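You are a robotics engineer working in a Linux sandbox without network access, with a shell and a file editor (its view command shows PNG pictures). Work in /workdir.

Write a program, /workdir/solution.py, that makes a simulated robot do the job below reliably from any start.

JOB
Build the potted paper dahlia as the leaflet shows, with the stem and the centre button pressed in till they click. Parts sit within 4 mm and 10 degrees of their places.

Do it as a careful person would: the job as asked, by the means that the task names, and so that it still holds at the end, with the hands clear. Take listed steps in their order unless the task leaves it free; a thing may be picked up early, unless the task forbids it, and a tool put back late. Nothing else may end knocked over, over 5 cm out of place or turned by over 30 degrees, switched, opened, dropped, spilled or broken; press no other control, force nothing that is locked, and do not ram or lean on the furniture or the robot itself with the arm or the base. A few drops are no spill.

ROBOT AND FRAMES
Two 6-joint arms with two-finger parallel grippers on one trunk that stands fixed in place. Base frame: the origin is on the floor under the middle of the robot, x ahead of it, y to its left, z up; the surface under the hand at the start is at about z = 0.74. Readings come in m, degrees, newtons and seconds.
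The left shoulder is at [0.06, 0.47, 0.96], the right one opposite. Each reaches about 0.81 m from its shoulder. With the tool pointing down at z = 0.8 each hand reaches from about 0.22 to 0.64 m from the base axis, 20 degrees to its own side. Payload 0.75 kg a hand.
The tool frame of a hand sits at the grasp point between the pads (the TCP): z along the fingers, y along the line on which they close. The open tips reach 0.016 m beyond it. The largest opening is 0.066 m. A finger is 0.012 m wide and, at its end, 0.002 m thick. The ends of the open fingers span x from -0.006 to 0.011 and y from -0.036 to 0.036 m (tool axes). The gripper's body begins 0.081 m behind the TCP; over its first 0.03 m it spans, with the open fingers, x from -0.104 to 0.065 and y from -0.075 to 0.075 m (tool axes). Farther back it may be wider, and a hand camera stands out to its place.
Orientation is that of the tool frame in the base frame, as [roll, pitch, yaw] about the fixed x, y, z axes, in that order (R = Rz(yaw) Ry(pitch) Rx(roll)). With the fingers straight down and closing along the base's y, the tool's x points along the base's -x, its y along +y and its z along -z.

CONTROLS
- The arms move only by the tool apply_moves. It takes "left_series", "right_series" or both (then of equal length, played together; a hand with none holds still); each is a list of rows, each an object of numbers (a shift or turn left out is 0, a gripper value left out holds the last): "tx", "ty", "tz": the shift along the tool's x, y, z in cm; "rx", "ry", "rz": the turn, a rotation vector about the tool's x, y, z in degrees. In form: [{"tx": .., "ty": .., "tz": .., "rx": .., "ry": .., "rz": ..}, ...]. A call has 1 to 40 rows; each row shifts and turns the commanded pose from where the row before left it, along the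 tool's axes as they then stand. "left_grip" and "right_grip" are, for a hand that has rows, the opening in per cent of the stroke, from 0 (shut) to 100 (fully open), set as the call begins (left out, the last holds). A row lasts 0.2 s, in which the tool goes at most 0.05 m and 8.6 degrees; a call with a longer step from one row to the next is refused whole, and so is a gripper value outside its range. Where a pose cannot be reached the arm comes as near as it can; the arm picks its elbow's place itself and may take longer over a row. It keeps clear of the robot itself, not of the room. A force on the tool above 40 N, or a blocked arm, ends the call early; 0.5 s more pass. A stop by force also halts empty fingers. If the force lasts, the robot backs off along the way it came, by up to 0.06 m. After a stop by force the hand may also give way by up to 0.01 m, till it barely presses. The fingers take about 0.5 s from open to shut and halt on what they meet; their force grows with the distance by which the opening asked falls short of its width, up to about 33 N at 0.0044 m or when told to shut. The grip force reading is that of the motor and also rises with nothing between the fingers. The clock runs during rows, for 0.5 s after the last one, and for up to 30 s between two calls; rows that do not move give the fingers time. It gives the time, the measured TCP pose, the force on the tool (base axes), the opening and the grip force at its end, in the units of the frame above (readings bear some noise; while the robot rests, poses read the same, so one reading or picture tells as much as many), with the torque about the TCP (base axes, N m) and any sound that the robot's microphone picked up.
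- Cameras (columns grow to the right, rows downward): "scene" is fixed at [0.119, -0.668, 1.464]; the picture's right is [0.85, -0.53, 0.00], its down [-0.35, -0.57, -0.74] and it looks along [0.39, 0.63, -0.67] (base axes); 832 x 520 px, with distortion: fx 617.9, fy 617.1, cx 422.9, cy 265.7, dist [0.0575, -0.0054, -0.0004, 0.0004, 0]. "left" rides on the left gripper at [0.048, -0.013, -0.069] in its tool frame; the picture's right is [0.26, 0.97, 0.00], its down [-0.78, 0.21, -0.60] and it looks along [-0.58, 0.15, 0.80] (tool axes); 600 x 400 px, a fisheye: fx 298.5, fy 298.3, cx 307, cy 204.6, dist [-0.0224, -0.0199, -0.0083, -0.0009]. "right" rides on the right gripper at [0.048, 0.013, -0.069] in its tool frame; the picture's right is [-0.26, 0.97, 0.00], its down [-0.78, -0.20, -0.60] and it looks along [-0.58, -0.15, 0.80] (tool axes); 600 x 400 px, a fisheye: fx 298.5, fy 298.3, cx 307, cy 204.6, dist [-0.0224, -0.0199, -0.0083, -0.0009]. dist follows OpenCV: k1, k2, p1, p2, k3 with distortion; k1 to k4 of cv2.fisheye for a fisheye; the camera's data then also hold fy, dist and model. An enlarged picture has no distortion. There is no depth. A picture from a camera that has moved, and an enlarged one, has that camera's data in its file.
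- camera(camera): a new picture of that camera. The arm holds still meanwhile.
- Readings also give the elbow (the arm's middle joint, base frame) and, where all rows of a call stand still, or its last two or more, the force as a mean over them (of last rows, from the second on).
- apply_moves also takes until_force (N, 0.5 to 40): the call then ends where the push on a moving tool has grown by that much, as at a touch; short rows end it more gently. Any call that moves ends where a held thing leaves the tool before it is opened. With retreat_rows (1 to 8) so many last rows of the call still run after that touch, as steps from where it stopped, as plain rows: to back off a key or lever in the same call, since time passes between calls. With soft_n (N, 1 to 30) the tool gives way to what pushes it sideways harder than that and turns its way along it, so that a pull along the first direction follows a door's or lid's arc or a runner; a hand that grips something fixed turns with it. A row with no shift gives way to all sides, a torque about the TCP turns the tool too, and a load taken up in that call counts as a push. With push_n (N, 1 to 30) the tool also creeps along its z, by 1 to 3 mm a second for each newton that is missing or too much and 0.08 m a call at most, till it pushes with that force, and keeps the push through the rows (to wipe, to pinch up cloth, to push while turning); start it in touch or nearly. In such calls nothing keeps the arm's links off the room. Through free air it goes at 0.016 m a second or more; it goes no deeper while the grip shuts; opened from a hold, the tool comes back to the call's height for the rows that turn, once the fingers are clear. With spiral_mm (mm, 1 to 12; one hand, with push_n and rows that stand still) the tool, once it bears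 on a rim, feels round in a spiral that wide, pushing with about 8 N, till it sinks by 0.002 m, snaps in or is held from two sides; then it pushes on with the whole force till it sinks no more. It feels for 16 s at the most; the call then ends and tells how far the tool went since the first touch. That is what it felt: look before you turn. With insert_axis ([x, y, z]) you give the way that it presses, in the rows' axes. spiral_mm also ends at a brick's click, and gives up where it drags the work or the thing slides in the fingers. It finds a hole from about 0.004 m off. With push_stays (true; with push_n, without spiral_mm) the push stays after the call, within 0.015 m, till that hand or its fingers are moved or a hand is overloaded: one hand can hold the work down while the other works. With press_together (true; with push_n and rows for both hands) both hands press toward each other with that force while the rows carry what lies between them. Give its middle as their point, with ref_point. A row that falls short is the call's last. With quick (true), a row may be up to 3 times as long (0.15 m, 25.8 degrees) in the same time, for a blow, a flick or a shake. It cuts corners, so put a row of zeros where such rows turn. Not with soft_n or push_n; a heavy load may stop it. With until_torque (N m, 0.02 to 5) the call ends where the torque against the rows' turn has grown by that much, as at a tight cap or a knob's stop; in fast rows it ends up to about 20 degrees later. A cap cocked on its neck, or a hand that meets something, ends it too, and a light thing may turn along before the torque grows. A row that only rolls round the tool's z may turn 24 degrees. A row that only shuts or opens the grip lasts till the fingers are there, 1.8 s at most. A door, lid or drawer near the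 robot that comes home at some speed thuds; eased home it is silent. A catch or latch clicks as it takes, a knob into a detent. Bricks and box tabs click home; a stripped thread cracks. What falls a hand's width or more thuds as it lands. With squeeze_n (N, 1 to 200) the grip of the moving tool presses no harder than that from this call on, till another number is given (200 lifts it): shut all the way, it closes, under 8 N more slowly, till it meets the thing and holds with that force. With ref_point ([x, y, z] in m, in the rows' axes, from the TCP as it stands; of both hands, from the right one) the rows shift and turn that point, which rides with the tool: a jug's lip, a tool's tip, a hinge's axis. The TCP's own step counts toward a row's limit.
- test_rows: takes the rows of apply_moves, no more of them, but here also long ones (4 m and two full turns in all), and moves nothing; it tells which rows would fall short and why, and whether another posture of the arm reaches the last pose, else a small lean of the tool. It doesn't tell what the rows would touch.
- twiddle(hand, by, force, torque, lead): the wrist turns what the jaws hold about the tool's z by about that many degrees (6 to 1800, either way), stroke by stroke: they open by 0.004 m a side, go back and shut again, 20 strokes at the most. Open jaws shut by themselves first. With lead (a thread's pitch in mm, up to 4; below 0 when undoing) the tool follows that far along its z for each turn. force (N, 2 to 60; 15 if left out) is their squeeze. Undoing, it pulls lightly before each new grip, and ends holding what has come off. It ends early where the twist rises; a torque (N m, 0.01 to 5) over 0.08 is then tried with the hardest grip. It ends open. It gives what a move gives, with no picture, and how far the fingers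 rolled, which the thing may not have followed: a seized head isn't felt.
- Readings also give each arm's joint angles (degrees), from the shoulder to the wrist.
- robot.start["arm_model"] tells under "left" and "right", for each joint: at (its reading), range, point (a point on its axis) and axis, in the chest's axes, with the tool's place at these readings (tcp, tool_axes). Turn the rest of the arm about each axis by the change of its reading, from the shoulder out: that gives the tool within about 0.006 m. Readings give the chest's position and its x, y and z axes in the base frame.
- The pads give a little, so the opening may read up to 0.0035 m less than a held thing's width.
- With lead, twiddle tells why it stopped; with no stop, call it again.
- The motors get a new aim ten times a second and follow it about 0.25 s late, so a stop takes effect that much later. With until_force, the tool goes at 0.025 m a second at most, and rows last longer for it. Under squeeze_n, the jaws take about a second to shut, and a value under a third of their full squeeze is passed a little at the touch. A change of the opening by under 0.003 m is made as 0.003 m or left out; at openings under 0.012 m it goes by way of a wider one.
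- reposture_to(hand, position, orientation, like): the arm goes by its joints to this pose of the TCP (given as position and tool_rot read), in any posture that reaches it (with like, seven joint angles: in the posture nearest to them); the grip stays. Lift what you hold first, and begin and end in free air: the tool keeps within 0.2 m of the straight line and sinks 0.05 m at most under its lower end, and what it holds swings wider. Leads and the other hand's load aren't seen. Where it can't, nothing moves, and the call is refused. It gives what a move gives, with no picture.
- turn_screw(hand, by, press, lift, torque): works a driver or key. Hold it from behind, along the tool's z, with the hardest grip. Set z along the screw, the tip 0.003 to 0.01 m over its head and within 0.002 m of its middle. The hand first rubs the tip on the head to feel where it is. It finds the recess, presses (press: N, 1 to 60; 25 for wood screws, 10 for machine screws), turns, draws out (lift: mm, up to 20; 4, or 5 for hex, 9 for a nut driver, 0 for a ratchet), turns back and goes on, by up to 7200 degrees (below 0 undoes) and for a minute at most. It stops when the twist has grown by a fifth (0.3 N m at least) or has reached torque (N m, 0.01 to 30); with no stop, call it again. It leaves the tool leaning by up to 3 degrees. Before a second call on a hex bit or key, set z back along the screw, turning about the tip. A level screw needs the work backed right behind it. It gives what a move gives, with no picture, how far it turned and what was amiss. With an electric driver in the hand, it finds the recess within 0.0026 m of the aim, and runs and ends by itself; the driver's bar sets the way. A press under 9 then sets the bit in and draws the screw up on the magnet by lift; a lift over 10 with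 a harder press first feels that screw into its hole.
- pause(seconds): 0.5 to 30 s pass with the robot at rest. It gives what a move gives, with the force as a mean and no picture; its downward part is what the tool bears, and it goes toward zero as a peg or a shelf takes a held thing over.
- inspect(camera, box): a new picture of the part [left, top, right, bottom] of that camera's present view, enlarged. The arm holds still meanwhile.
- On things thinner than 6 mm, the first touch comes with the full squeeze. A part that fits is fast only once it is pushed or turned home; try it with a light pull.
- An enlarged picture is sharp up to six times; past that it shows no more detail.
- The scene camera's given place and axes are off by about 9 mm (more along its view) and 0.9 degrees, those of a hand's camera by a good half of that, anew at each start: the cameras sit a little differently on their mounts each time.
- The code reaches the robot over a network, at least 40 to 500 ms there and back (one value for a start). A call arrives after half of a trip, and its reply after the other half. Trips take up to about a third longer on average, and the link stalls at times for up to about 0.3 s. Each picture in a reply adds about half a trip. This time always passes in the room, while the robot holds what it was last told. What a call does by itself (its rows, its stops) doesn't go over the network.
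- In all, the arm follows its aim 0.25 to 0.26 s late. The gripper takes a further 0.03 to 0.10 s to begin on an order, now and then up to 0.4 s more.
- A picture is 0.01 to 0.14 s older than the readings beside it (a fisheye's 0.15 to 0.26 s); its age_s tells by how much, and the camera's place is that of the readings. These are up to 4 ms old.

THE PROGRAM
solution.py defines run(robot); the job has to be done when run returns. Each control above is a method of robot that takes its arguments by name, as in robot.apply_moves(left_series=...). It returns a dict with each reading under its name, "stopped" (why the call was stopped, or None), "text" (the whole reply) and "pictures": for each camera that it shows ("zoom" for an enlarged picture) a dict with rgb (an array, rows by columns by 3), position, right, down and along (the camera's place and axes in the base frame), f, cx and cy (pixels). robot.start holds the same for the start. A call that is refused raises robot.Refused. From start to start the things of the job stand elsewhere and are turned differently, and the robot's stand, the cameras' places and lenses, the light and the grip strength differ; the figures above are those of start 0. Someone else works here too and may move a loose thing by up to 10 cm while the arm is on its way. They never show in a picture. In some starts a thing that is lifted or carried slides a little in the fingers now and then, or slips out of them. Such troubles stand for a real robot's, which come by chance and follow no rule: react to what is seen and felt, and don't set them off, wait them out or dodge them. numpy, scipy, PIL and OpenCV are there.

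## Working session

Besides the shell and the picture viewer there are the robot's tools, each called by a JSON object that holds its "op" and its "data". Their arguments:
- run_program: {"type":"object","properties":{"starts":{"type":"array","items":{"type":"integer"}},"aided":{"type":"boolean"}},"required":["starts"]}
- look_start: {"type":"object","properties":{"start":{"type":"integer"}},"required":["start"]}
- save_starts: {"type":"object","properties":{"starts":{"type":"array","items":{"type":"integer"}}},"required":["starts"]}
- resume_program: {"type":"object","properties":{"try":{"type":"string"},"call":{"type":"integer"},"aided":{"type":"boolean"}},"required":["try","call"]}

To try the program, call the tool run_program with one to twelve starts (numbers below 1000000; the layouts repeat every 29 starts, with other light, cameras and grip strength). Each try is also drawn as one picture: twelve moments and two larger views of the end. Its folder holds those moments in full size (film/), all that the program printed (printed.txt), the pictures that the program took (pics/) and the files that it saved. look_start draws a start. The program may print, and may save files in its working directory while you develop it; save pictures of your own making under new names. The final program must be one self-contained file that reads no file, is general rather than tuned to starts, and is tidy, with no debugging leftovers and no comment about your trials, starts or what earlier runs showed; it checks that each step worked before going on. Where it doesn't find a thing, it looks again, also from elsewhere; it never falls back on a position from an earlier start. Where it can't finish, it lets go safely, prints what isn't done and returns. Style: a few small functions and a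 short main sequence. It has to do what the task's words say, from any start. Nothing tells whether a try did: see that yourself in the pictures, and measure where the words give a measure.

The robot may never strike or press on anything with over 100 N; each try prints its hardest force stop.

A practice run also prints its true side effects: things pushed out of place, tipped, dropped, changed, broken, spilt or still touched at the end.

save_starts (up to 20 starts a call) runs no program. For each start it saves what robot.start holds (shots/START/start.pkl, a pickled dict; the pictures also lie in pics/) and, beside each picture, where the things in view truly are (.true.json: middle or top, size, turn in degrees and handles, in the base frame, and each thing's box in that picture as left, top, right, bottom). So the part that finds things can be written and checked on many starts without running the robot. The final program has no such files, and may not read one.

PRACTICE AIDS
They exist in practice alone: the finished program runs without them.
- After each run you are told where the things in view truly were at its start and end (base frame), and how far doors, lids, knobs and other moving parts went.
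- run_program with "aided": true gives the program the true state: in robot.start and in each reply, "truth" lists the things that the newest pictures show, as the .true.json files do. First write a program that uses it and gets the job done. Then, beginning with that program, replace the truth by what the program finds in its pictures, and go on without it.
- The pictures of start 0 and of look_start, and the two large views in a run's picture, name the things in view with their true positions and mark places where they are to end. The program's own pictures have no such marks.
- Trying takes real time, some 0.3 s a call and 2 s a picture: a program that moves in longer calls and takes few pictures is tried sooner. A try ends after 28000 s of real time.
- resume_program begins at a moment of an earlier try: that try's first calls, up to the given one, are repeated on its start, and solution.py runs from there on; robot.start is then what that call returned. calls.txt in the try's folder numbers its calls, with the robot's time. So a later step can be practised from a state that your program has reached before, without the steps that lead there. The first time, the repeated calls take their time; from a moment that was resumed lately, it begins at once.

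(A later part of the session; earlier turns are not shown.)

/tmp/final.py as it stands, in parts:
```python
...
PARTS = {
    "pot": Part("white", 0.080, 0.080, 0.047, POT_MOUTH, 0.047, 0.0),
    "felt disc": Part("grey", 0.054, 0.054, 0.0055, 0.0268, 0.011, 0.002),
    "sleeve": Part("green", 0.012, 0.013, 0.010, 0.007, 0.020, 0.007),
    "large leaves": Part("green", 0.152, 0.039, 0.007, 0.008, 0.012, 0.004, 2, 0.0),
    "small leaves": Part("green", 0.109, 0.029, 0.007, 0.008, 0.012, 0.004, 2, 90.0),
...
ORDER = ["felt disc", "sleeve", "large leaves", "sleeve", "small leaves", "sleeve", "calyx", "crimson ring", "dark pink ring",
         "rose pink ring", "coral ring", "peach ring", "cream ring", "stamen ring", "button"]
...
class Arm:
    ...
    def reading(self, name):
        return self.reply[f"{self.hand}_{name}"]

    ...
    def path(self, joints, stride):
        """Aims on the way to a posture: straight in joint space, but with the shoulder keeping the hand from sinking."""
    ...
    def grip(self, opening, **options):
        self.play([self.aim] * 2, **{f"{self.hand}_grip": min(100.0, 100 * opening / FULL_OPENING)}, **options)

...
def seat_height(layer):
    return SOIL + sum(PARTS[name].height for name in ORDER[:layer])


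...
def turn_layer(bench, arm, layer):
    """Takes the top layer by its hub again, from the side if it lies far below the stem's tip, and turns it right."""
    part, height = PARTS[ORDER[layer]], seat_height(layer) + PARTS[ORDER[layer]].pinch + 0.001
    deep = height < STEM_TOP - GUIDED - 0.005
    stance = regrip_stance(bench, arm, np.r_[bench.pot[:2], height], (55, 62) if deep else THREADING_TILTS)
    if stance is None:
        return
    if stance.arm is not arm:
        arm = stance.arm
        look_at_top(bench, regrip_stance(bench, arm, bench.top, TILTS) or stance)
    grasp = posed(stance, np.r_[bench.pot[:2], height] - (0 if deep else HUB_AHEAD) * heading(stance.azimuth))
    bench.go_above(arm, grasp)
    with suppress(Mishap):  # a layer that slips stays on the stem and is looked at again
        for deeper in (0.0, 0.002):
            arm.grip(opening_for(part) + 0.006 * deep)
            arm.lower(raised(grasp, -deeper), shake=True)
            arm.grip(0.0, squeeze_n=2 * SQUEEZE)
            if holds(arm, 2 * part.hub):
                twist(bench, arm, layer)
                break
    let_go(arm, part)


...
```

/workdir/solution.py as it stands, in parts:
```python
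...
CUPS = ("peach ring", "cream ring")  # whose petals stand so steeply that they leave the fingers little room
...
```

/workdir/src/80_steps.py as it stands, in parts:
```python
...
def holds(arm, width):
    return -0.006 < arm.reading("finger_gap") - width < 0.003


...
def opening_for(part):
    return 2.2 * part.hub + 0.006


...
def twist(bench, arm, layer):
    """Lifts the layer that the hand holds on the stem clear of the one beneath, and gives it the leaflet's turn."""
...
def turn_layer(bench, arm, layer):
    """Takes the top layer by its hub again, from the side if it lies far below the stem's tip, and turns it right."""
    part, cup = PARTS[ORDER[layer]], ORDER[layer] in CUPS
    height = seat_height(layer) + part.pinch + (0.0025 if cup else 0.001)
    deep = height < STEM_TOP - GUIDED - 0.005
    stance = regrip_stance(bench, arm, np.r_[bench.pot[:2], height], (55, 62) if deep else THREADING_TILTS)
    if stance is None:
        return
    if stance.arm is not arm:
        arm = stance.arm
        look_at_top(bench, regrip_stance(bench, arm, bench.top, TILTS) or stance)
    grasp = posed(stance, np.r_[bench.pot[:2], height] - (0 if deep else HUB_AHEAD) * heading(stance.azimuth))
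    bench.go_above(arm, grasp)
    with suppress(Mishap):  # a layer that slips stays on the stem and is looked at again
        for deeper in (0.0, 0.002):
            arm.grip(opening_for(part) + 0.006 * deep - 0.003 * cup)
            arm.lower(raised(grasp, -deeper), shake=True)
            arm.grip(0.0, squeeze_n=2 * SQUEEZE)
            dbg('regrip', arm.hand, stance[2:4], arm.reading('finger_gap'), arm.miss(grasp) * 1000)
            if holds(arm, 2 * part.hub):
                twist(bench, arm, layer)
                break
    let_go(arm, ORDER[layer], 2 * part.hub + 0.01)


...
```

```bash
cd /workdir && for b in 051 052; do for d in runs/${b}_*; do echo -n "$d: "; awk '/CYCLE|=== thread|seated/{ if ($0 ~ /seated/) n=$4; else if ($0 ~ /CYCLE/) n=$3; } /regrip/{ if (n=="peach"||n=="cream") { s=$0; sub(/.*\) /,"",s); split(s,a," "); t=s; sub(/.*\[/,"",t); sub(/\]/,"",t); split(t,b," "); printf "%s%s:%.0f/%.1f ", substr(n,1,1), (a[1]<0.0145?"*":""), a[1]*1000, b[3] } }' $d/out.txt; echo; done; done; sed -n 368,395p runs/052_start162/out.txt | cut -c1-250
```

```text
runs/051_start146: p:16/1.4 p:16/0.9 p:16/1.8 p:16/1.6 c:16/1.9 c:16/0.9 c:16/0.7 c*:7/2.6 c:16/-0.2 c:16/0.5 c:16/0.6 c:16/0.8 c:16/1.1 c:16/1.9 c:16/1.5 c:16/0.6 c*:13/2.8 c:16/1.1 
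runs/051_start147: p:17/0.6 p:16/-0.3 p:16/0.1 p:16/-0.6 p:16/0.0 p:16/0.5 c:16/-0.3 c:16/-0.2 c:16/0.3 c:16/-0.0 c:17/0.1 c:17/0.2 
runs/051_start148: p:17/1.3 p:16/0.7 p:17/1.1 p:16/-0.4 p:16/0.7 c:16/0.5 c:16/0.0 c:17/1.1 c:16/0.6 c:16/0.5 c:16/-0.6 c:16/1.0 c:16/0.4 c:16/0.5 c:17/0.1 c:16/0.7 c:16/-0.1 
runs/051_start149: p:16/2.3 p:16/0.7 p:16/3.5 p:16/1.3 c:17/1.4 c:16/0.0 c:16/1.2 c:16/1.3 c:16/0.7 c:16/0.8 c:16/0.9 c:16/0.0 c:16/0.5 c:16/-0.5 c:17/1.3 c:16/0.2 c:17/1.3 
runs/051_start150: p:16/1.9 p*:7/4.3 p:16/-1.4 p:16/0.5 p*:7/4.0 p:16/0.8 c:16/1.6 c:16/0.9 c:17/1.7 c:17/1.0 c:16/1.6 c:16/0.8 c:16/1.1 c:17/1.1 c:17/1.8 c:16/0.6 c:16/1.5 c:16/1.0 
runs/051_start151: p:16/0.2 p:16/0.4 p:16/1.3 p:16/0.3 p:17/0.6 c:16/0.6 c:16/-0.5 c:16/1.2 c:16/0.1 c:16/0.5 c:16/-0.4 c:17/0.8 c:16/1.2 c:16/0.7 c:16/-0.5 c:16/0.2 c:16/0.1 
runs/051_start152: p:16/0.4 p:16/-0.6 p:17/0.2 p:16/-0.3 p:17/0.1 c:17/0.5 c:16/-0.1 c:16/0.8 c:16/0.0 c:16/0.6 c:16/-0.9 c:16/0.6 c:16/-0.2 c:16/0.4 c:16/0.2 c:16/0.5 c:16/-0.5 c:16/0.6 c:16/0.7 
runs/051_start153: p:16/-0.9 p:16/0.4 p:16/0.0 p:16/-1.3 p:17/-0.4 c:17/0.3 c:16/0.2 c:16/0.2 c:16/-0.4 c:16/0.6 c:16/-0.1 c:16/-0.1 c:16/0.6 c:16/0.4 c:16/-0.3 c:16/0.1 c:16/-0.6 c:16/-0.3 
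runs/051_start154: p:16/-0.8 p*:7/0.6 p:16/-1.1 p:16/-0.1 p:16/-0.2 p:16/-0.1 c:16/0.3 c:16/-1.2 c:16/0.1 c:17/-1.5 c:16/0.3 c:16/0.0 c:16/0.4 c:16/-0.3 c:16/0.3 c:16/-0.3 c:16/-0.2 c:16/-0.1 
runs/051_start156: p:17/1.3 p:16/0.9 p:16/1.0 p:16/0.3 p:16/0.8 c:16/1.0 c:17/0.2 c:16/1.1 c:16/0.8 c:17/1.0 c:16/0.7 c:16/1.3 c:16/0.6 c:16/1.2 c:16/0.2 c:17/1.5 c:16/0.7 
runs/051_start157: p:16/2.9 p:16/1.2 p:16/1.8 p:16/1.1 c:16/-0.5 c:16/-0.2 c:16/-0.4 c:16/0.0 c:16/0.7 c:16/0.4 c:16/0.5 c:16/-0.9 c:16/0.3 c*:7/1.7 c:16/-1.7 c:16/2.6 c:16/0.9 c:16/1.3 
runs/051_start158: p:16/0.4 p:16/-0.4 p:16/0.5 p:17/0.4 p:17/0.8 p:17/0.5 p:16/0.5 c:17/0.7 c:16/0.8 c:17/0.5 c:16/0.3 c:16/0.5 c:16/1.1 c:16/0.4 c:16/-0.2 c:16/0.3 c:17/0.0 c:16/0.3 c:16/0.3 c:16/0.6 
runs/052_start159: p:16/0.2 p:16/0.1 p:16/-0.4 p:16/-1.3 c:16/-0.9 c:16/-1.4 c:16/-0.1 c:16/-0.2 c:16/-0.4 c:16/-0.2 c:16/1.0 
runs/052_start160: p:17/-0.4 p:17/0.3 p:17/-0.0 c:16/0.3 c:16/1.5 c:16/-0.2 c:16/0.2 c:16/0.4 c:16/0.4 
runs/052_start161: p:16/-0.7 p:16/-0.5 p:16/-1.4 c:16/-0.3 c:16/0.3 c:17/-0.2 c:16/0.4 c:16/-0.9 c:16/0.5 c:16/-0.8 
runs/052_start162: p*:7/1.6 p*:0/0.9 p:16/0.4 p*:13/1.9 c:16/1.0 c:16/1.4 c:16/1.0 c:16/0.8 c*:6/2.6 c*:7/2.9 c*:7/3.4 c*:6/1.9 
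runs/052_start163: p:16/0.3 p:17/0.5 c:17/0.3 c:17/0.5 c:16/1.6 c:16/1.5 c:16/-0.3 c:16/1.3 
runs/052_start165: p:17/-2.1 p:16/-1.0 c:16/-0.8 c:16/-0.3 c:16/-0.2 c:16/-0.2 c:16/-0.6 c:16/-0.5 c:16/-0.6 
runs/052_start166: p:16/0.6 p:16/-0.2 p:16/-0.6 c:16/0.2 c:16/0.5 c:16/0.7 c:16/1.3 c:16/1.3 c:17/0.6 
runs/052_start167: p:16/1.3 p:16/-0.5 p:16/-0.2 c*:7/2.3 c*:7/1.4 c:16/-0.7 c*:7/3.1 c:16/-1.4 c:16/0.7 c:16/0.7 c:16/0.2 c*:7/2.3 c*:7/2.0 
runs/052_start168: p:16/-0.6 p:16/0.1 c:16/0.9 c:16/0.9 c*:6/3.1 c:17/0.1 c:16/1.9 c:16/1.4 c:16/0.4 c:16/1.3 
runs/052_start169: p:16/-0.4 p:16/-0.8 p:16/-0.7 c:16/-0.2 c:16/-0.9 c:16/-0.7 c:16/-0.6 c:16/-0.6 c:16/-1.1 
runs/052_start170: p:16/-0.0 p:16/-0.2 c:16/0.4 c:16/0.3 c:16/-0.3 c:16/1.1 c:17/0.1 c:16/-0.1 c:16/0.4 
runs/052_start171: p*:7/0.6 p*:7/-1.2 p*:7/1.2 p*:7/0.3 p*:7/0.8 p*:7/2.0 p*:7/0.2 c*:13/1.6 c:16/0.8 c:16/0.4 c:16/-0.5 c:16/0.7 c:16/-0.4 c:16/0.5 
2944 215_seated name cream ring turn 62.61 off 0.1467 T TRUE cream [470 -15 955] yaw 107.0 tilt 0
2944 RESULT cream ring 0 True 0.1467
2944 CYCLE cream ring 0 61.01
2968 regrip right (np.float64(77.17024013665582), 30) 0.0065 [0.1  0.72 2.58]
2976 REPLY stopped in row 1 (right hand): the held thing left the tool; the commanded pose is now the measured one None
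2977 LG held cream z 955.2 gap 0.0067 [(955, 120.0, 0)]
2981 LG risen cream z 961.7 gap 0.0227 [(955, 120.0, 0)]
2992 216_top shows 1.404 off [-0.1 -0.2  0. ]
2994 217_ontop name cream ring own 2.5 beneath 1.733
2994 218_seated name cream ring turn 61.01 off 14.52 T TRUE cream [470 -14 955] yaw 120.0 tilt 0
2994 RESULT cream ring 0 True 14.52
2994 CYCLE cream ring 0 49.73
3018 regrip right (np.float64(77.16472365417471), 30) 0.0067 [0.59 0.17 2.85]
3026 REPLY stopped in row 1 (right hand): the held thing left the tool; the commanded pose is now the measured one None
3027 LG held cream z 955.3 gap 0.0069 [(955, 126.0, 0)]
3031 LG risen cream z 967.3 gap 0.0231 [(955, 126.0, 0)]
3042 219_top shows 1.387 off [0.1 0.2 0. ]
3044 220_ontop name cream ring own 2.527 beneath 1.737
3044 221_seated name cream ring turn 49.73 off -13.88 T TRUE cream [470 -14 955] yaw 126.0 tilt 0
3044 RESULT cream ring 0 True -13.88
3047 222_ontop name cream ring own 2.515 beneath 1.756
3047 223_seated name cream ring turn 53 off -17.18 T TRUE cream [470 -14 955] yaw 126.0 tilt 0
3071 regrip right (np.float64(77.17024013665582), 30) 0.0067 [-0.49 -0.17  3.35]
3079 regrip right (np.float64(77.17024013665582), 30) 0.0063 [ 0.8  -0.01  1.86]
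3079 LG held cream z 954.4 gap 0.0063 [(956, 124.0, 2)]
3083 LG risen cream z 960.8 gap 0.0223 [(955, 97.0, 0)]
3095 224_top shows 1.396 off [ 0.1 -0.1  0. ]
3097 225_ontop name cream ring own 2.496 beneath 1.798
```

```bash
cd /workdir && for d in runs/045_*; do echo -n "$d: "; grep -c "" $d/calls.txt; done; ls runs | sed 's/_start.*//' | uniq -c | tail -20
```

```text
runs/045_start145: 1533
runs/045_start155: 1883
runs/045_start164: 1581
runs/045_start20: 1660
runs/045_start21: 1530
runs/045_start22: 1516
runs/045_start23: 1841
runs/045_start24: 1455
runs/045_start25: 1471
runs/045_start26: 1495
runs/045_start27: 1503
runs/045_start28: 1721
      8 033
     11 034
      1 035
     12 036
      6 037
      4 038
     12 039
      2 040
      2 041
     12 042
      3 043
     12 044
     12 045
      1 046
      1 047
      1 048
      1 049
      1 050
     12 051
     12 052
```

```bash
cd /workdir && grep -nE "^2[0-4][0-9][0-9] " runs/052_start171/out.txt | cut -c1-200 | head -80; cat dev/st.sh; dev/st.sh runs/052_start171 2100 2125 | cut -c1-200
```

```text
239:2009 gripped 0.0174 [0.25 0.7  1.72]
240:2013 139_hold shows 1.76 through 1.285 moved [-0.06 -0.24  0.24] at [ 4.13 -0.05 -3.22] T TRUE peach [579 -45 780] yaw 163.0 tilt 1
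241:2013 140_petals turn -16.78 off 1.338 T TRUE peach [579 -45 781] yaw 163.0 tilt 1
242:2022 turn -28.49 331.5 0.0002159
243:2032 141_hold shows 1.891 through 0.9549 moved [ 0.04  0.03 -0.18] at [ 4.06 -0.03 -3.05] T TRUE peach [423 -33 999] yaw 150.0 tilt 1
244:2032 142_petals turn -28.62 off -0.1699 T TRUE peach [423 -33 998] yaw 150.0 tilt 1
245:2046 entry [ 0.17  0.22 -0.15]
246:2048 143_in shows 1.488 T TRUE peach [423 -32 977] yaw 150.0 tilt 1
247:2055 release True -0.1394 [0.48 0.07 0.17]
248:2055 LG held peach z 948.4 gap 0.0175 [(953, 150.0, 1)]
249:2059 LG risen peach z 956.1 gap 0.0225 [(945, 150.0, 0)]
250:2066 === thread cream ring left -101.1 30 -77.54 30 0.425 0.0625
251:2082 144_top shows 1.42 off [-0.2 -1.5  0. ]
252:2084 145_seated name peach ring turn 61.5 off -1.951 T TRUE peach [423 -33 945] yaw 150.0 tilt 0
253:2084 FIRST peach ring -1.951
254:2084 CYCLE peach ring 0 52.94
255:2115 regrip left (np.float64(-25.63268768753749), 30) 0.0068 [-0.26 -0.09  0.62]
256:2119 regrip left (np.float64(-25.63268768753749), 30) 0.0066 [-1.69 -1.11 -1.24]
257:2119 LG held peach z 940.8 gap 0.0066 [(946, 147.0, 2)]
258:2123 LG risen peach z 950.6 gap 0.0226 [(945, 147.0, 0)]
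259:2142 146_top shows 1.388 off [0.1 0.3 0. ]
260:2144 147_ontop name peach ring own 2.36 beneath 2.1
261:2144 148_seated name peach ring turn 52.94 off 3.218 T TRUE peach [423 -33 945] yaw 147.0 tilt 0
262:2144 RESULT peach ring 0 True 3.218
263:2144 CYCLE peach ring 0 66.44
264:2175 regrip left (np.float64(-25.609121016578584), 30) 0.0069 [-0.19 -0.13  1.22]
265:2181 regrip left (np.float64(-25.609121016578584), 30) 0.0068 [ 0.29 -0.67  0.31]
266:2181 LG held peach z 942.3 gap 0.0068 [(945, 146.0, 0)]
267:2185 LG risen peach z 948.8 gap 0.0228 [(945, 147.0, 0)]
268:2204 149_top shows 1.412 off [0.1 0.  0. ]
269:2206 150_ontop name peach ring own 2.366 beneath 2.131
270:2206 151_seated name peach ring turn 66.44 off -10.28 T TRUE peach [423 -33 945] yaw 147.0 tilt 0
271:2206 RESULT peach ring 0 True -10.28
272:2208 152_ontop name peach ring own 2.347 beneath 2.128
273:2208 153_seated name peach ring turn 61.5 off -5.339 T TRUE peach [423 -33 945] yaw 147.0 tilt 0
274:2239 regrip left (np.float64(-25.601593221422092), 30) 0.0068 [-0.78  0.42  0.83]
275:2245 REPLY stopped in row 2 (left hand): the held thing left the tool; the commanded pose is now the measured one None
276:2246 LG held peach z 942.9 gap 0.0069 [(946, 145.0, 1)]
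277:2250 LG risen peach z 952.1 gap 0.0229 [(945, 145.0, 0)]
278:2269 154_top shows 1.385 off [-0.2 -0.2  0. ]
279:2270 155_ontop name peach ring own 2.347 beneath 2.062
280:2270 156_seated name peach ring turn 61.5 off -6.955 T TRUE peach [423 -33 945] yaw 145.0 tilt 0
281:2301 regrip left (np.float64(-25.62734326901395), 30) 0.0069 [ 0.04 -0.15  2.01]
282:2306 regrip left (np.float64(-25.62734326901395), 30) 0.0069 [ 0.08 -1.04  0.23]
283:2306 LG held peach z 942.2 gap 0.0069 [(946, 147.0, 0)]
284:2310 LG risen peach z 947.9 gap 0.0228 [(945, 147.0, 0)]
285:2329 157_top shows 1.353 off [-0.2  0.   0. ]
286:2331 158_ontop name peach ring own 2.352 beneath 2.113
287:2331 159_seated name peach ring turn 61.5 off -4.831 T TRUE peach [423 -33 945] yaw 147.0 tilt 0
288:2356 160_hover name cream ring shows 2.275 off [-0.13  0.2  -2.94] T TRUE cream [474 137 749] yaw -75.0 tilt 0
289:2372 gripped 0.0164 [ 0.77 -0.28  1.52]
290:2376 161_hold shows 1.62 through 1.178 moved [ 0.13  0.28 -1.7 ] at [ 3.21  0.63 -1.37] T TRUE cream [471 140 784] yaw -79.0 tilt 1
291:2376 162_petals turn 15.18 off -4.979 T TRUE cream [472 140 784] yaw -79.0 tilt 1
292:2385 turn 33.69 399 0.0885
293:2397 163_hold shows 1.873 through 0.8741 moved [ 0.22  0.18 -0.79] at [ 2.72  0.38 -0.73] T TRUE cream [ 423  -32 1000] yaw -49.0 tilt 3
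294:2397 164_petals turn 39.08 off -0.9414 T TRUE cream [ 423  -32 1000] yaw -49.0 tilt 3
295:2415 entry [1.38 0.55 0.62]
296:2418 165_in shows 1.484 T TRUE cream [423 -33 981] yaw -50.0 tilt 2
297:2424 release True -0.8778 [0.72 0.2  0.28]
298:2424 LG held cream z 961.3 gap 0.0163 [(967, -49.0, 2)]
299:2428 LG risen cream z 968.8 gap 0.0223 [(955, -50.0, 0)]
300:2434 === thread stamen ring right 76.64 30 79.4 30 0.125 0.0125
301:2446 166_top shows 1.44 off [0.8 1.4 0. ]
302:2448 167_seated name cream ring turn 84 off 2.326 T TRUE cream [423 -33 955] yaw -50.0 tilt 0
303:2448 FIRST cream ring 2.326
304:2448 CYCLE cream ring 0 86.03
305:2470 regrip right (np.float64(79.43037649375833), 30) 0.0134 [ 0.96 -0.39  1.55]
306:2472 REPLY stopped in row 2 (right hand): the held thing left the tool; the commanded pose is now the measured one None
307:2473 LG held cream z 956.0 gap 0.007 [(956, -38.0, 0)]
308:2476 LG risen cream z 964.3 gap 0.022 [(955, -50.0, 0)]
309:2487 168_top shows 1.438 off [0.1 0.  0. ]
310:2489 169_ontop name cream ring own 2.506 beneath 1.828
311:2489 170_seated name cream ring turn 86.03 off 0.09419 T TRUE cream [423 -33 955] yaw -50.0 tilt 0
312:2489 RESULT cream ring 0 True 0.09419
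313:2489 CYCLE cream ring 0 89.49
#!/bin/bash
# usage: dev/st.sh RUN t0 t1 -> compact step log (time, z actual, miss x y z, force, gap)
python - "$@" <<'P'
import sys,re
for l in open(f'/workdir/runs/{sys.argv[1]}/steps.txt'):
    w=l.split()
    if float(sys.argv[2])<float(w[0])<float(sys.argv[3]):
        v=[float(x) for x in re.findall(r'-?\d+\.?\d*',l)]
        print('%.0f%s z%.1f m(%.1f %.1f %.1f) F(%.0f %.0f %.0f) g%.1f'%(v[0],w[1],v[1]+v[4],*v[2:5],*v[8:11],v[11]*1000),end=' | ')
print()
PTraceback (most recent call last):
  File "<stdin>", line 2, in <module>
FileNotFoundError: [Errno 2] No such file or directory: '/workdir/runs/runs/052_start171/steps.txt'
```

```bash
cd /workdir && dev/st.sh 052_start171 2100 2125; echo; dev/st.sh 052_start171 2160 2186; echo; dev/st.sh 052_start162 2955 2982; echo;  dev/st.sh 052_start162 2910 2930; ls runs/052_start171/film runs/052_start171/v | head -40
```

```text
2100l z991.4 m(1.3 0.7 -9.3) F(3 -6 3) g24.0 | 2102l z974.0 m(1.5 0.1 -7.2) F(3 -5 1) g24.0 | 2103l z959.8 m(0.5 0.5 -8.5) F(3 -5 2) g24.0 | 2105l z956.1 m(0.3 0.5 -3.6) F(2 -3 0) g24.0 | 2106l z955.2 m(-0.1 0.0 1.4) F(2 -3 2) g24.0 | 2107l z949.9 m(-0.1 0.3 -0.0) F(-1 2 -1) g24.0 | 2109l z949.8 m(-0.3 -0.3 2.5) F(2 -3 1) g24.0 | 2110l z946.8 m(-0.5 -0.2 1.2) F(1 -2 0) g24.0 | 2111l z946.9 m(0.1 -0.2 3.0) F(-0 -1 1) g24.0 | 2113l z942.5 m(-1.0 -0.4 0.5) F(-1 2 1) g24.0 | 2118l z941.2 m(-0.2 0.1 1.2) F(0 0 1) g22.8 | 2122l z946.3 m(-0.7 -0.5 1.5) F(-1 2 -2) g22.6 | 2123l z950.7 m(-0.8 -0.5 -0.1) F(-1 3 -2) g22.6 | 

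2160l z990.1 m(0.9 0.0 -10.1) F(3 -6 1) g23.3 | 2162l z970.5 m(1.6 0.9 -10.5) F(4 -6 1) g23.3 | 2163l z960.5 m(-0.4 0.7 -7.6) F(2 -1 -1) g23.3 | 2165l z958.3 m(0.3 -0.4 -1.2) F(2 -2 1) g23.3 | 2166l z954.0 m(0.8 0.4 0.3) F(1 -3 1) g23.3 | 2167l z951.6 m(0.0 -0.3 1.7) F(2 -4 1) g23.3 | 2169l z945.7 m(-0.6 -0.2 -1.6) F(1 1 -1) g23.3 | 2170l z945.1 m(-0.6 0.3 -0.4) F(-1 1 -1) g23.3 | 2172l z943.0 m(-0.3 0.4 -0.8) F(-1 2 -0) g23.3 | 2173l z943.4 m(0.2 0.0 1.4) F(1 -1 0) g23.3 | 2177l z943.3 m(-0.6 -0.4 1.6) F(-1 3 -1) g22.9 | 2179l z942.4 m(-0.4 -0.3 2.4) F(1 -2 1) g22.9 | 2183l z948.2 m(-0.6 -0.7 1.8) F(-1 1 -2) g22.8 | 2185l z948.9 m(-0.7 0.2 -3.5) F(-1 0 -3) g22.8 | 

2955r z965.5 m(-0.6 0.4 -15.1) F(5 6 1) g24.4 | 2957r z960.7 m(-0.7 -0.4 -10.6) F(4 3 -1) g24.4 | 2958r z960.1 m(-0.7 -0.2 -5.0) F(-1 -0 -2) g24.4 | 2960r z959.3 m(-0.3 0.1 -1.6) F(4 4 0) g24.4 | 2961r z957.6 m(0.2 -0.8 -0.6) F(0 0 -2) g24.4 | 2963r z956.8 m(0.5 -0.5 0.5) F(3 2 -0) g24.4 | 2964r z955.6 m(0.7 0.1 1.0) F(2 1 -0) g24.4 | 2965r z954.5 m(0.5 0.4 2.0) F(2 2 -0) g24.4 | 2971r z953.8 m(-0.8 -0.4 0.3) F(-3 -2 -3) g22.7 | 2972r z954.2 m(-0.6 -0.1 2.4) F(-0 -1 -0) g22.7 | 2974r z954.3 m(0.1 -0.1 3.8) F(2 2 1) g22.7 | 2980r z955.3 m(-0.8 -0.9 -3.9) F(2 2 -1) g22.7 | 2981r z961.7 m(-0.3 -0.7 -3.5) F(0 0 -2) g22.7 | 

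2910r z962.7 m(0.0 0.4 -8.6) F(2 2 -0) g24.1 | 2912r z960.3 m(0.5 0.2 -4.8) F(4 5 0) g24.1 | 2913r z958.1 m(0.1 0.2 -2.8) F(-2 1 -1) g24.1 | 2915r z954.4 m(-1.1 -0.7 -3.8) F(-1 -0 -2) g23.9 | 2916r z954.9 m(-0.1 -1.6 -1.4) F(-2 -2 -2) g23.9 | 2918r z955.6 m(0.6 -0.6 1.1) F(4 3 1) g23.9 | 2920r z953.5 m(-0.0 -0.1 0.9) F(2 1 -0) g20.6 | 2923r z960.3 m(0.2 0.4 2.9) F(1 1 0) g16.0 | 2924r z960.4 m(0.3 0.3 -1.0) F(1 1 -2) g16.0 | 2925r z961.8 m(0.1 -0.2 0.4) F(-5 -5 -1) g16.0 | 2926r z960.6 m(0.3 -0.1 -0.8) F(-5 -5 -0) g16.0 | 2927r z960.7 m(0.2 -0.1 -0.7) F(-1 -1 -2) g16.0 | 
runs/052_start171/film:
00_0s.png
01_55s.png
02_152s.png
03_298s.png
04_456s.png
05_695s.png
06_950s.png
07_1169s.png
08_1440s.png
09_1965s.png
10_2418s.png
11_2968s.png

runs/052_start171/v:
001_survey.pkl
001_survey.png
002_survey.pkl
002_survey.png
003_survey.pkl
003_survey.png
004_survey.pkl
004_survey.png
005_survey.pkl
005_survey.png
006_survey.pkl
006_survey.png
007_survey.pkl
007_survey.png
008_survey.pkl
008_survey.png
009_survey.pkl
009_survey.png
010_survey.pkl
010_survey.png
011_survey.pkl
011_survey.png
012_survey.pkl
012_survey.png
013_survey.pkl
```

```bash
cd /workdir && python - <<'E'
import sys; sys.path.insert(0,'dev')
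p='src/80_steps.py'; s=open(p).read()
def sub(a,b):
    global s
    assert s.count(a)==1,(a,s.count(a)); s=s.replace(a,b)
sub('''    part, cup = PARTS[ORDER[layer]], ORDER[layer] in CUPS
    height = seat_height(layer) + part.pinch + (0.0025 if cup else 0.001)
''','''    part = PARTS[ORDER[layer]]
    height = seat_height(layer) + part.pinch + (0.002 if ORDER[layer] in CUPS else 0.001)
''')
sub("arm.grip(opening_for(part) + 0.006 * deep - 0.003 * cup)","arm.grip(opening_for(part) + 0.006 * deep)")
sub('''            if holds(arm, 2 * part.hub):
                twist(''','''            if abs(arm.reading("finger_gap") - 2 * part.hub) < 0.003:
                twist(''')
open(p,'w').write(s)
E
python dev/final.py && cp solution.py final_053.py && wc solution.py && grep -n "dbg\|open(\|truth\|TRUTH" solution.py; diff final_045.py solution.py | head -250
```

```text
unused in rest {'self'}
never used: set()
undefined: set() unused imports: set()
1708 lines; longest 154
 1708 10786 86871 solution.py
43a44
> CUPS = ("peach ring", "cream ring")  # whose petals stand so steeply that they leave the fingers little room
1060a1062,1065
>     def count_out(self):
>         """Takes the top layer for lost, until a survey shows where it is."""
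>         self.built, self.handled, self.offered, self.clicked = self.built[:-1], self.built[-1], True, True
> 
1129c1134,1135
<         return np.r_[self.pot[:2], max(seat_height(layer) + PARTS[ORDER[layer]].pinch + 0.004, STEM_TOP - GUIDED)]
---
>         drop = 0.007 if ORDER[layer] in CUPS else 0.004
>         return np.r_[self.pot[:2], max(seat_height(layer) + PARTS[ORDER[layer]].pinch + drop, STEM_TOP - GUIDED)]
1342c1348
<         bench.built, bench.clicked, bench.handled, bench.offered = ORDER[:-1], True, "button", True
---
>         bench.count_out()
1405,1407c1411,1417
< def let_go(arm, part):
<     """In the narrow cup of the cream ring the fingers would wedge if they opened as wide as elsewhere."""
<     arm.release(2 * part.hub + (0.0045 if part is PARTS["cream ring"] else 0.01))
---
> def let_go(arm, name, opening):
>     """In a cup of petals the fingers open only a little, and close in again above the hub in case they have wedged."""
>     if name in CUPS:
>         arm.grip(2 * PARTS[name].hub + 0.0045)
>         arm.lift(arm.pose, 0.01)
>         opening = 2 * PARTS[name].hub + 0.0005
>     arm.release(opening)
1420c1430
<     if part.rim > 0.015:  # in a narrow cup of petals the fingers get deeper when they are nearly shut
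---
>     if thing.name in CUPS:  # there the fingers get deeper when they are nearly shut
1452c1462
<     arm.release(opening)
---
>     let_go(arm, bench.handled, opening)
1556,1558c1566,1568
<     """Lifts the layer that the hand holds on the stem a little, and sets it down again in the leaflet's turn."""
<     start = arm.pose
<     arm.lift(start, 0.005)
---
>     """Lifts the layer that the hand holds on the stem clear of the one beneath, and gives it the leaflet's turn."""
>     start, rise = arm.pose, 0.008 if ORDER[layer] in CUPS else 0.005
>     arm.lift(start, rise)
1560,1563c1570,1574
<     for angle in np.linspace(0, off, 2 + int(abs(off) / 3))[1:]:
<         end = frame(bench.pot, about_z(-angle)) @ frame(-bench.pot) @ start
<         arm.step(raised(end, 0.005))
<     arm.lower(raised(end, 0.002), shake=True)
---
>     poses = [frame(bench.pot, about_z(-angle)) @ frame(-bench.pot) @ start for angle in np.linspace(0, off, 2 + int(abs(off) / 3))]
>     arm.lead(start, poses[-1])
>     for pose in poses[1:]:
>         arm.step(raised(pose, rise))
>     arm.lift(poses[-1], rise)
1575c1586,1587
<     part, height = PARTS[ORDER[layer]], seat_height(layer) + PARTS[ORDER[layer]].pinch + 0.001
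---
>     part = PARTS[ORDER[layer]]
>     height = seat_height(layer) + part.pinch + (0.002 if ORDER[layer] in CUPS else 0.001)
1590c1602
<             if holds(arm, 2 * part.hub):
---
>             if abs(arm.reading("finger_gap") - 2 * part.hub) < 0.003:
1593c1605,1613
<     let_go(arm, part)
---
>     let_go(arm, ORDER[layer], 2 * part.hub + 0.01)
> 
> 
> def lies_on_top(bench, arm, layer):
>     """Whether the outline of a layer's hub shows better in its place than that of the hub beneath."""
>     view = arm.zoom(np.r_[bench.pot[:2], seat_height(layer + 1)], 0.03)
>     own, beneath = (max(find_circles(view, np.r_[bench.pot[:2], seat_height(each + 1) + rise], 0.003, (PARTS[ORDER[each]].hub,))[1]
>                         for rise in np.linspace(-0.003, 0.003, 7)) for each in (layer, layer - 1))
>     return own > beneath
1596,1597c1616,1617
< def check_turn(bench, stance):
<     """The large leaves set the flower's turn for as long as they show; a top layer that is off is turned right."""
---
> def check_layer(bench, stance):
>     """Makes sure that the top layer is there, and turns it right. The large leaves set the flower's turn for as long as they show."""
1602a1623,1625
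>         elif not lies_on_top(bench, stance.arm, layer):
>             bench.count_out()
>             raise Mishap(f"the {ORDER[layer]} is not on the stem")
1615c1638
<     check_turn(bench, putting)
---
>     check_layer(bench, putting)
1627c1650
<     let_go(arm, part)
---
>     let_go(arm, thing.name, 2 * part.hub + 0.01)
1647a1671,1672
>         if arm.origin is not None:
>             arm.grip(0.0)  # fingers that have lost their part take a while to shut
```

```bash
cd /workdir && grep -h "_ontop" runs/05[12]_*/out.txt | awk '{n=$4; for(i=1;i<=NF;i++){if($i=="own")o=$(i+1); if($i=="beneath")b=$(i+1)}; print o-b, n, o, b}' | sort -g | head -12; grep -h "_ontop" runs/05[12]_*/out.txt | wc -l; python -c "import solution" && echo imports
```

```text
-0.788 cream 1.691 2.479
0.043 cream 2.177 2.134
0.158 rose 2.412 2.254
0.181 rose 2.424 2.243
0.219 peach 2.347 2.128
0.224 crimson 1.916 1.692
0.235 peach 2.366 2.131
0.239 peach 2.352 2.113
0.26 peach 2.36 2.1
0.285 peach 2.347 2.062
0.341 coral 1.988 1.647
0.359 dark 1.91 1.551
532
imports
```

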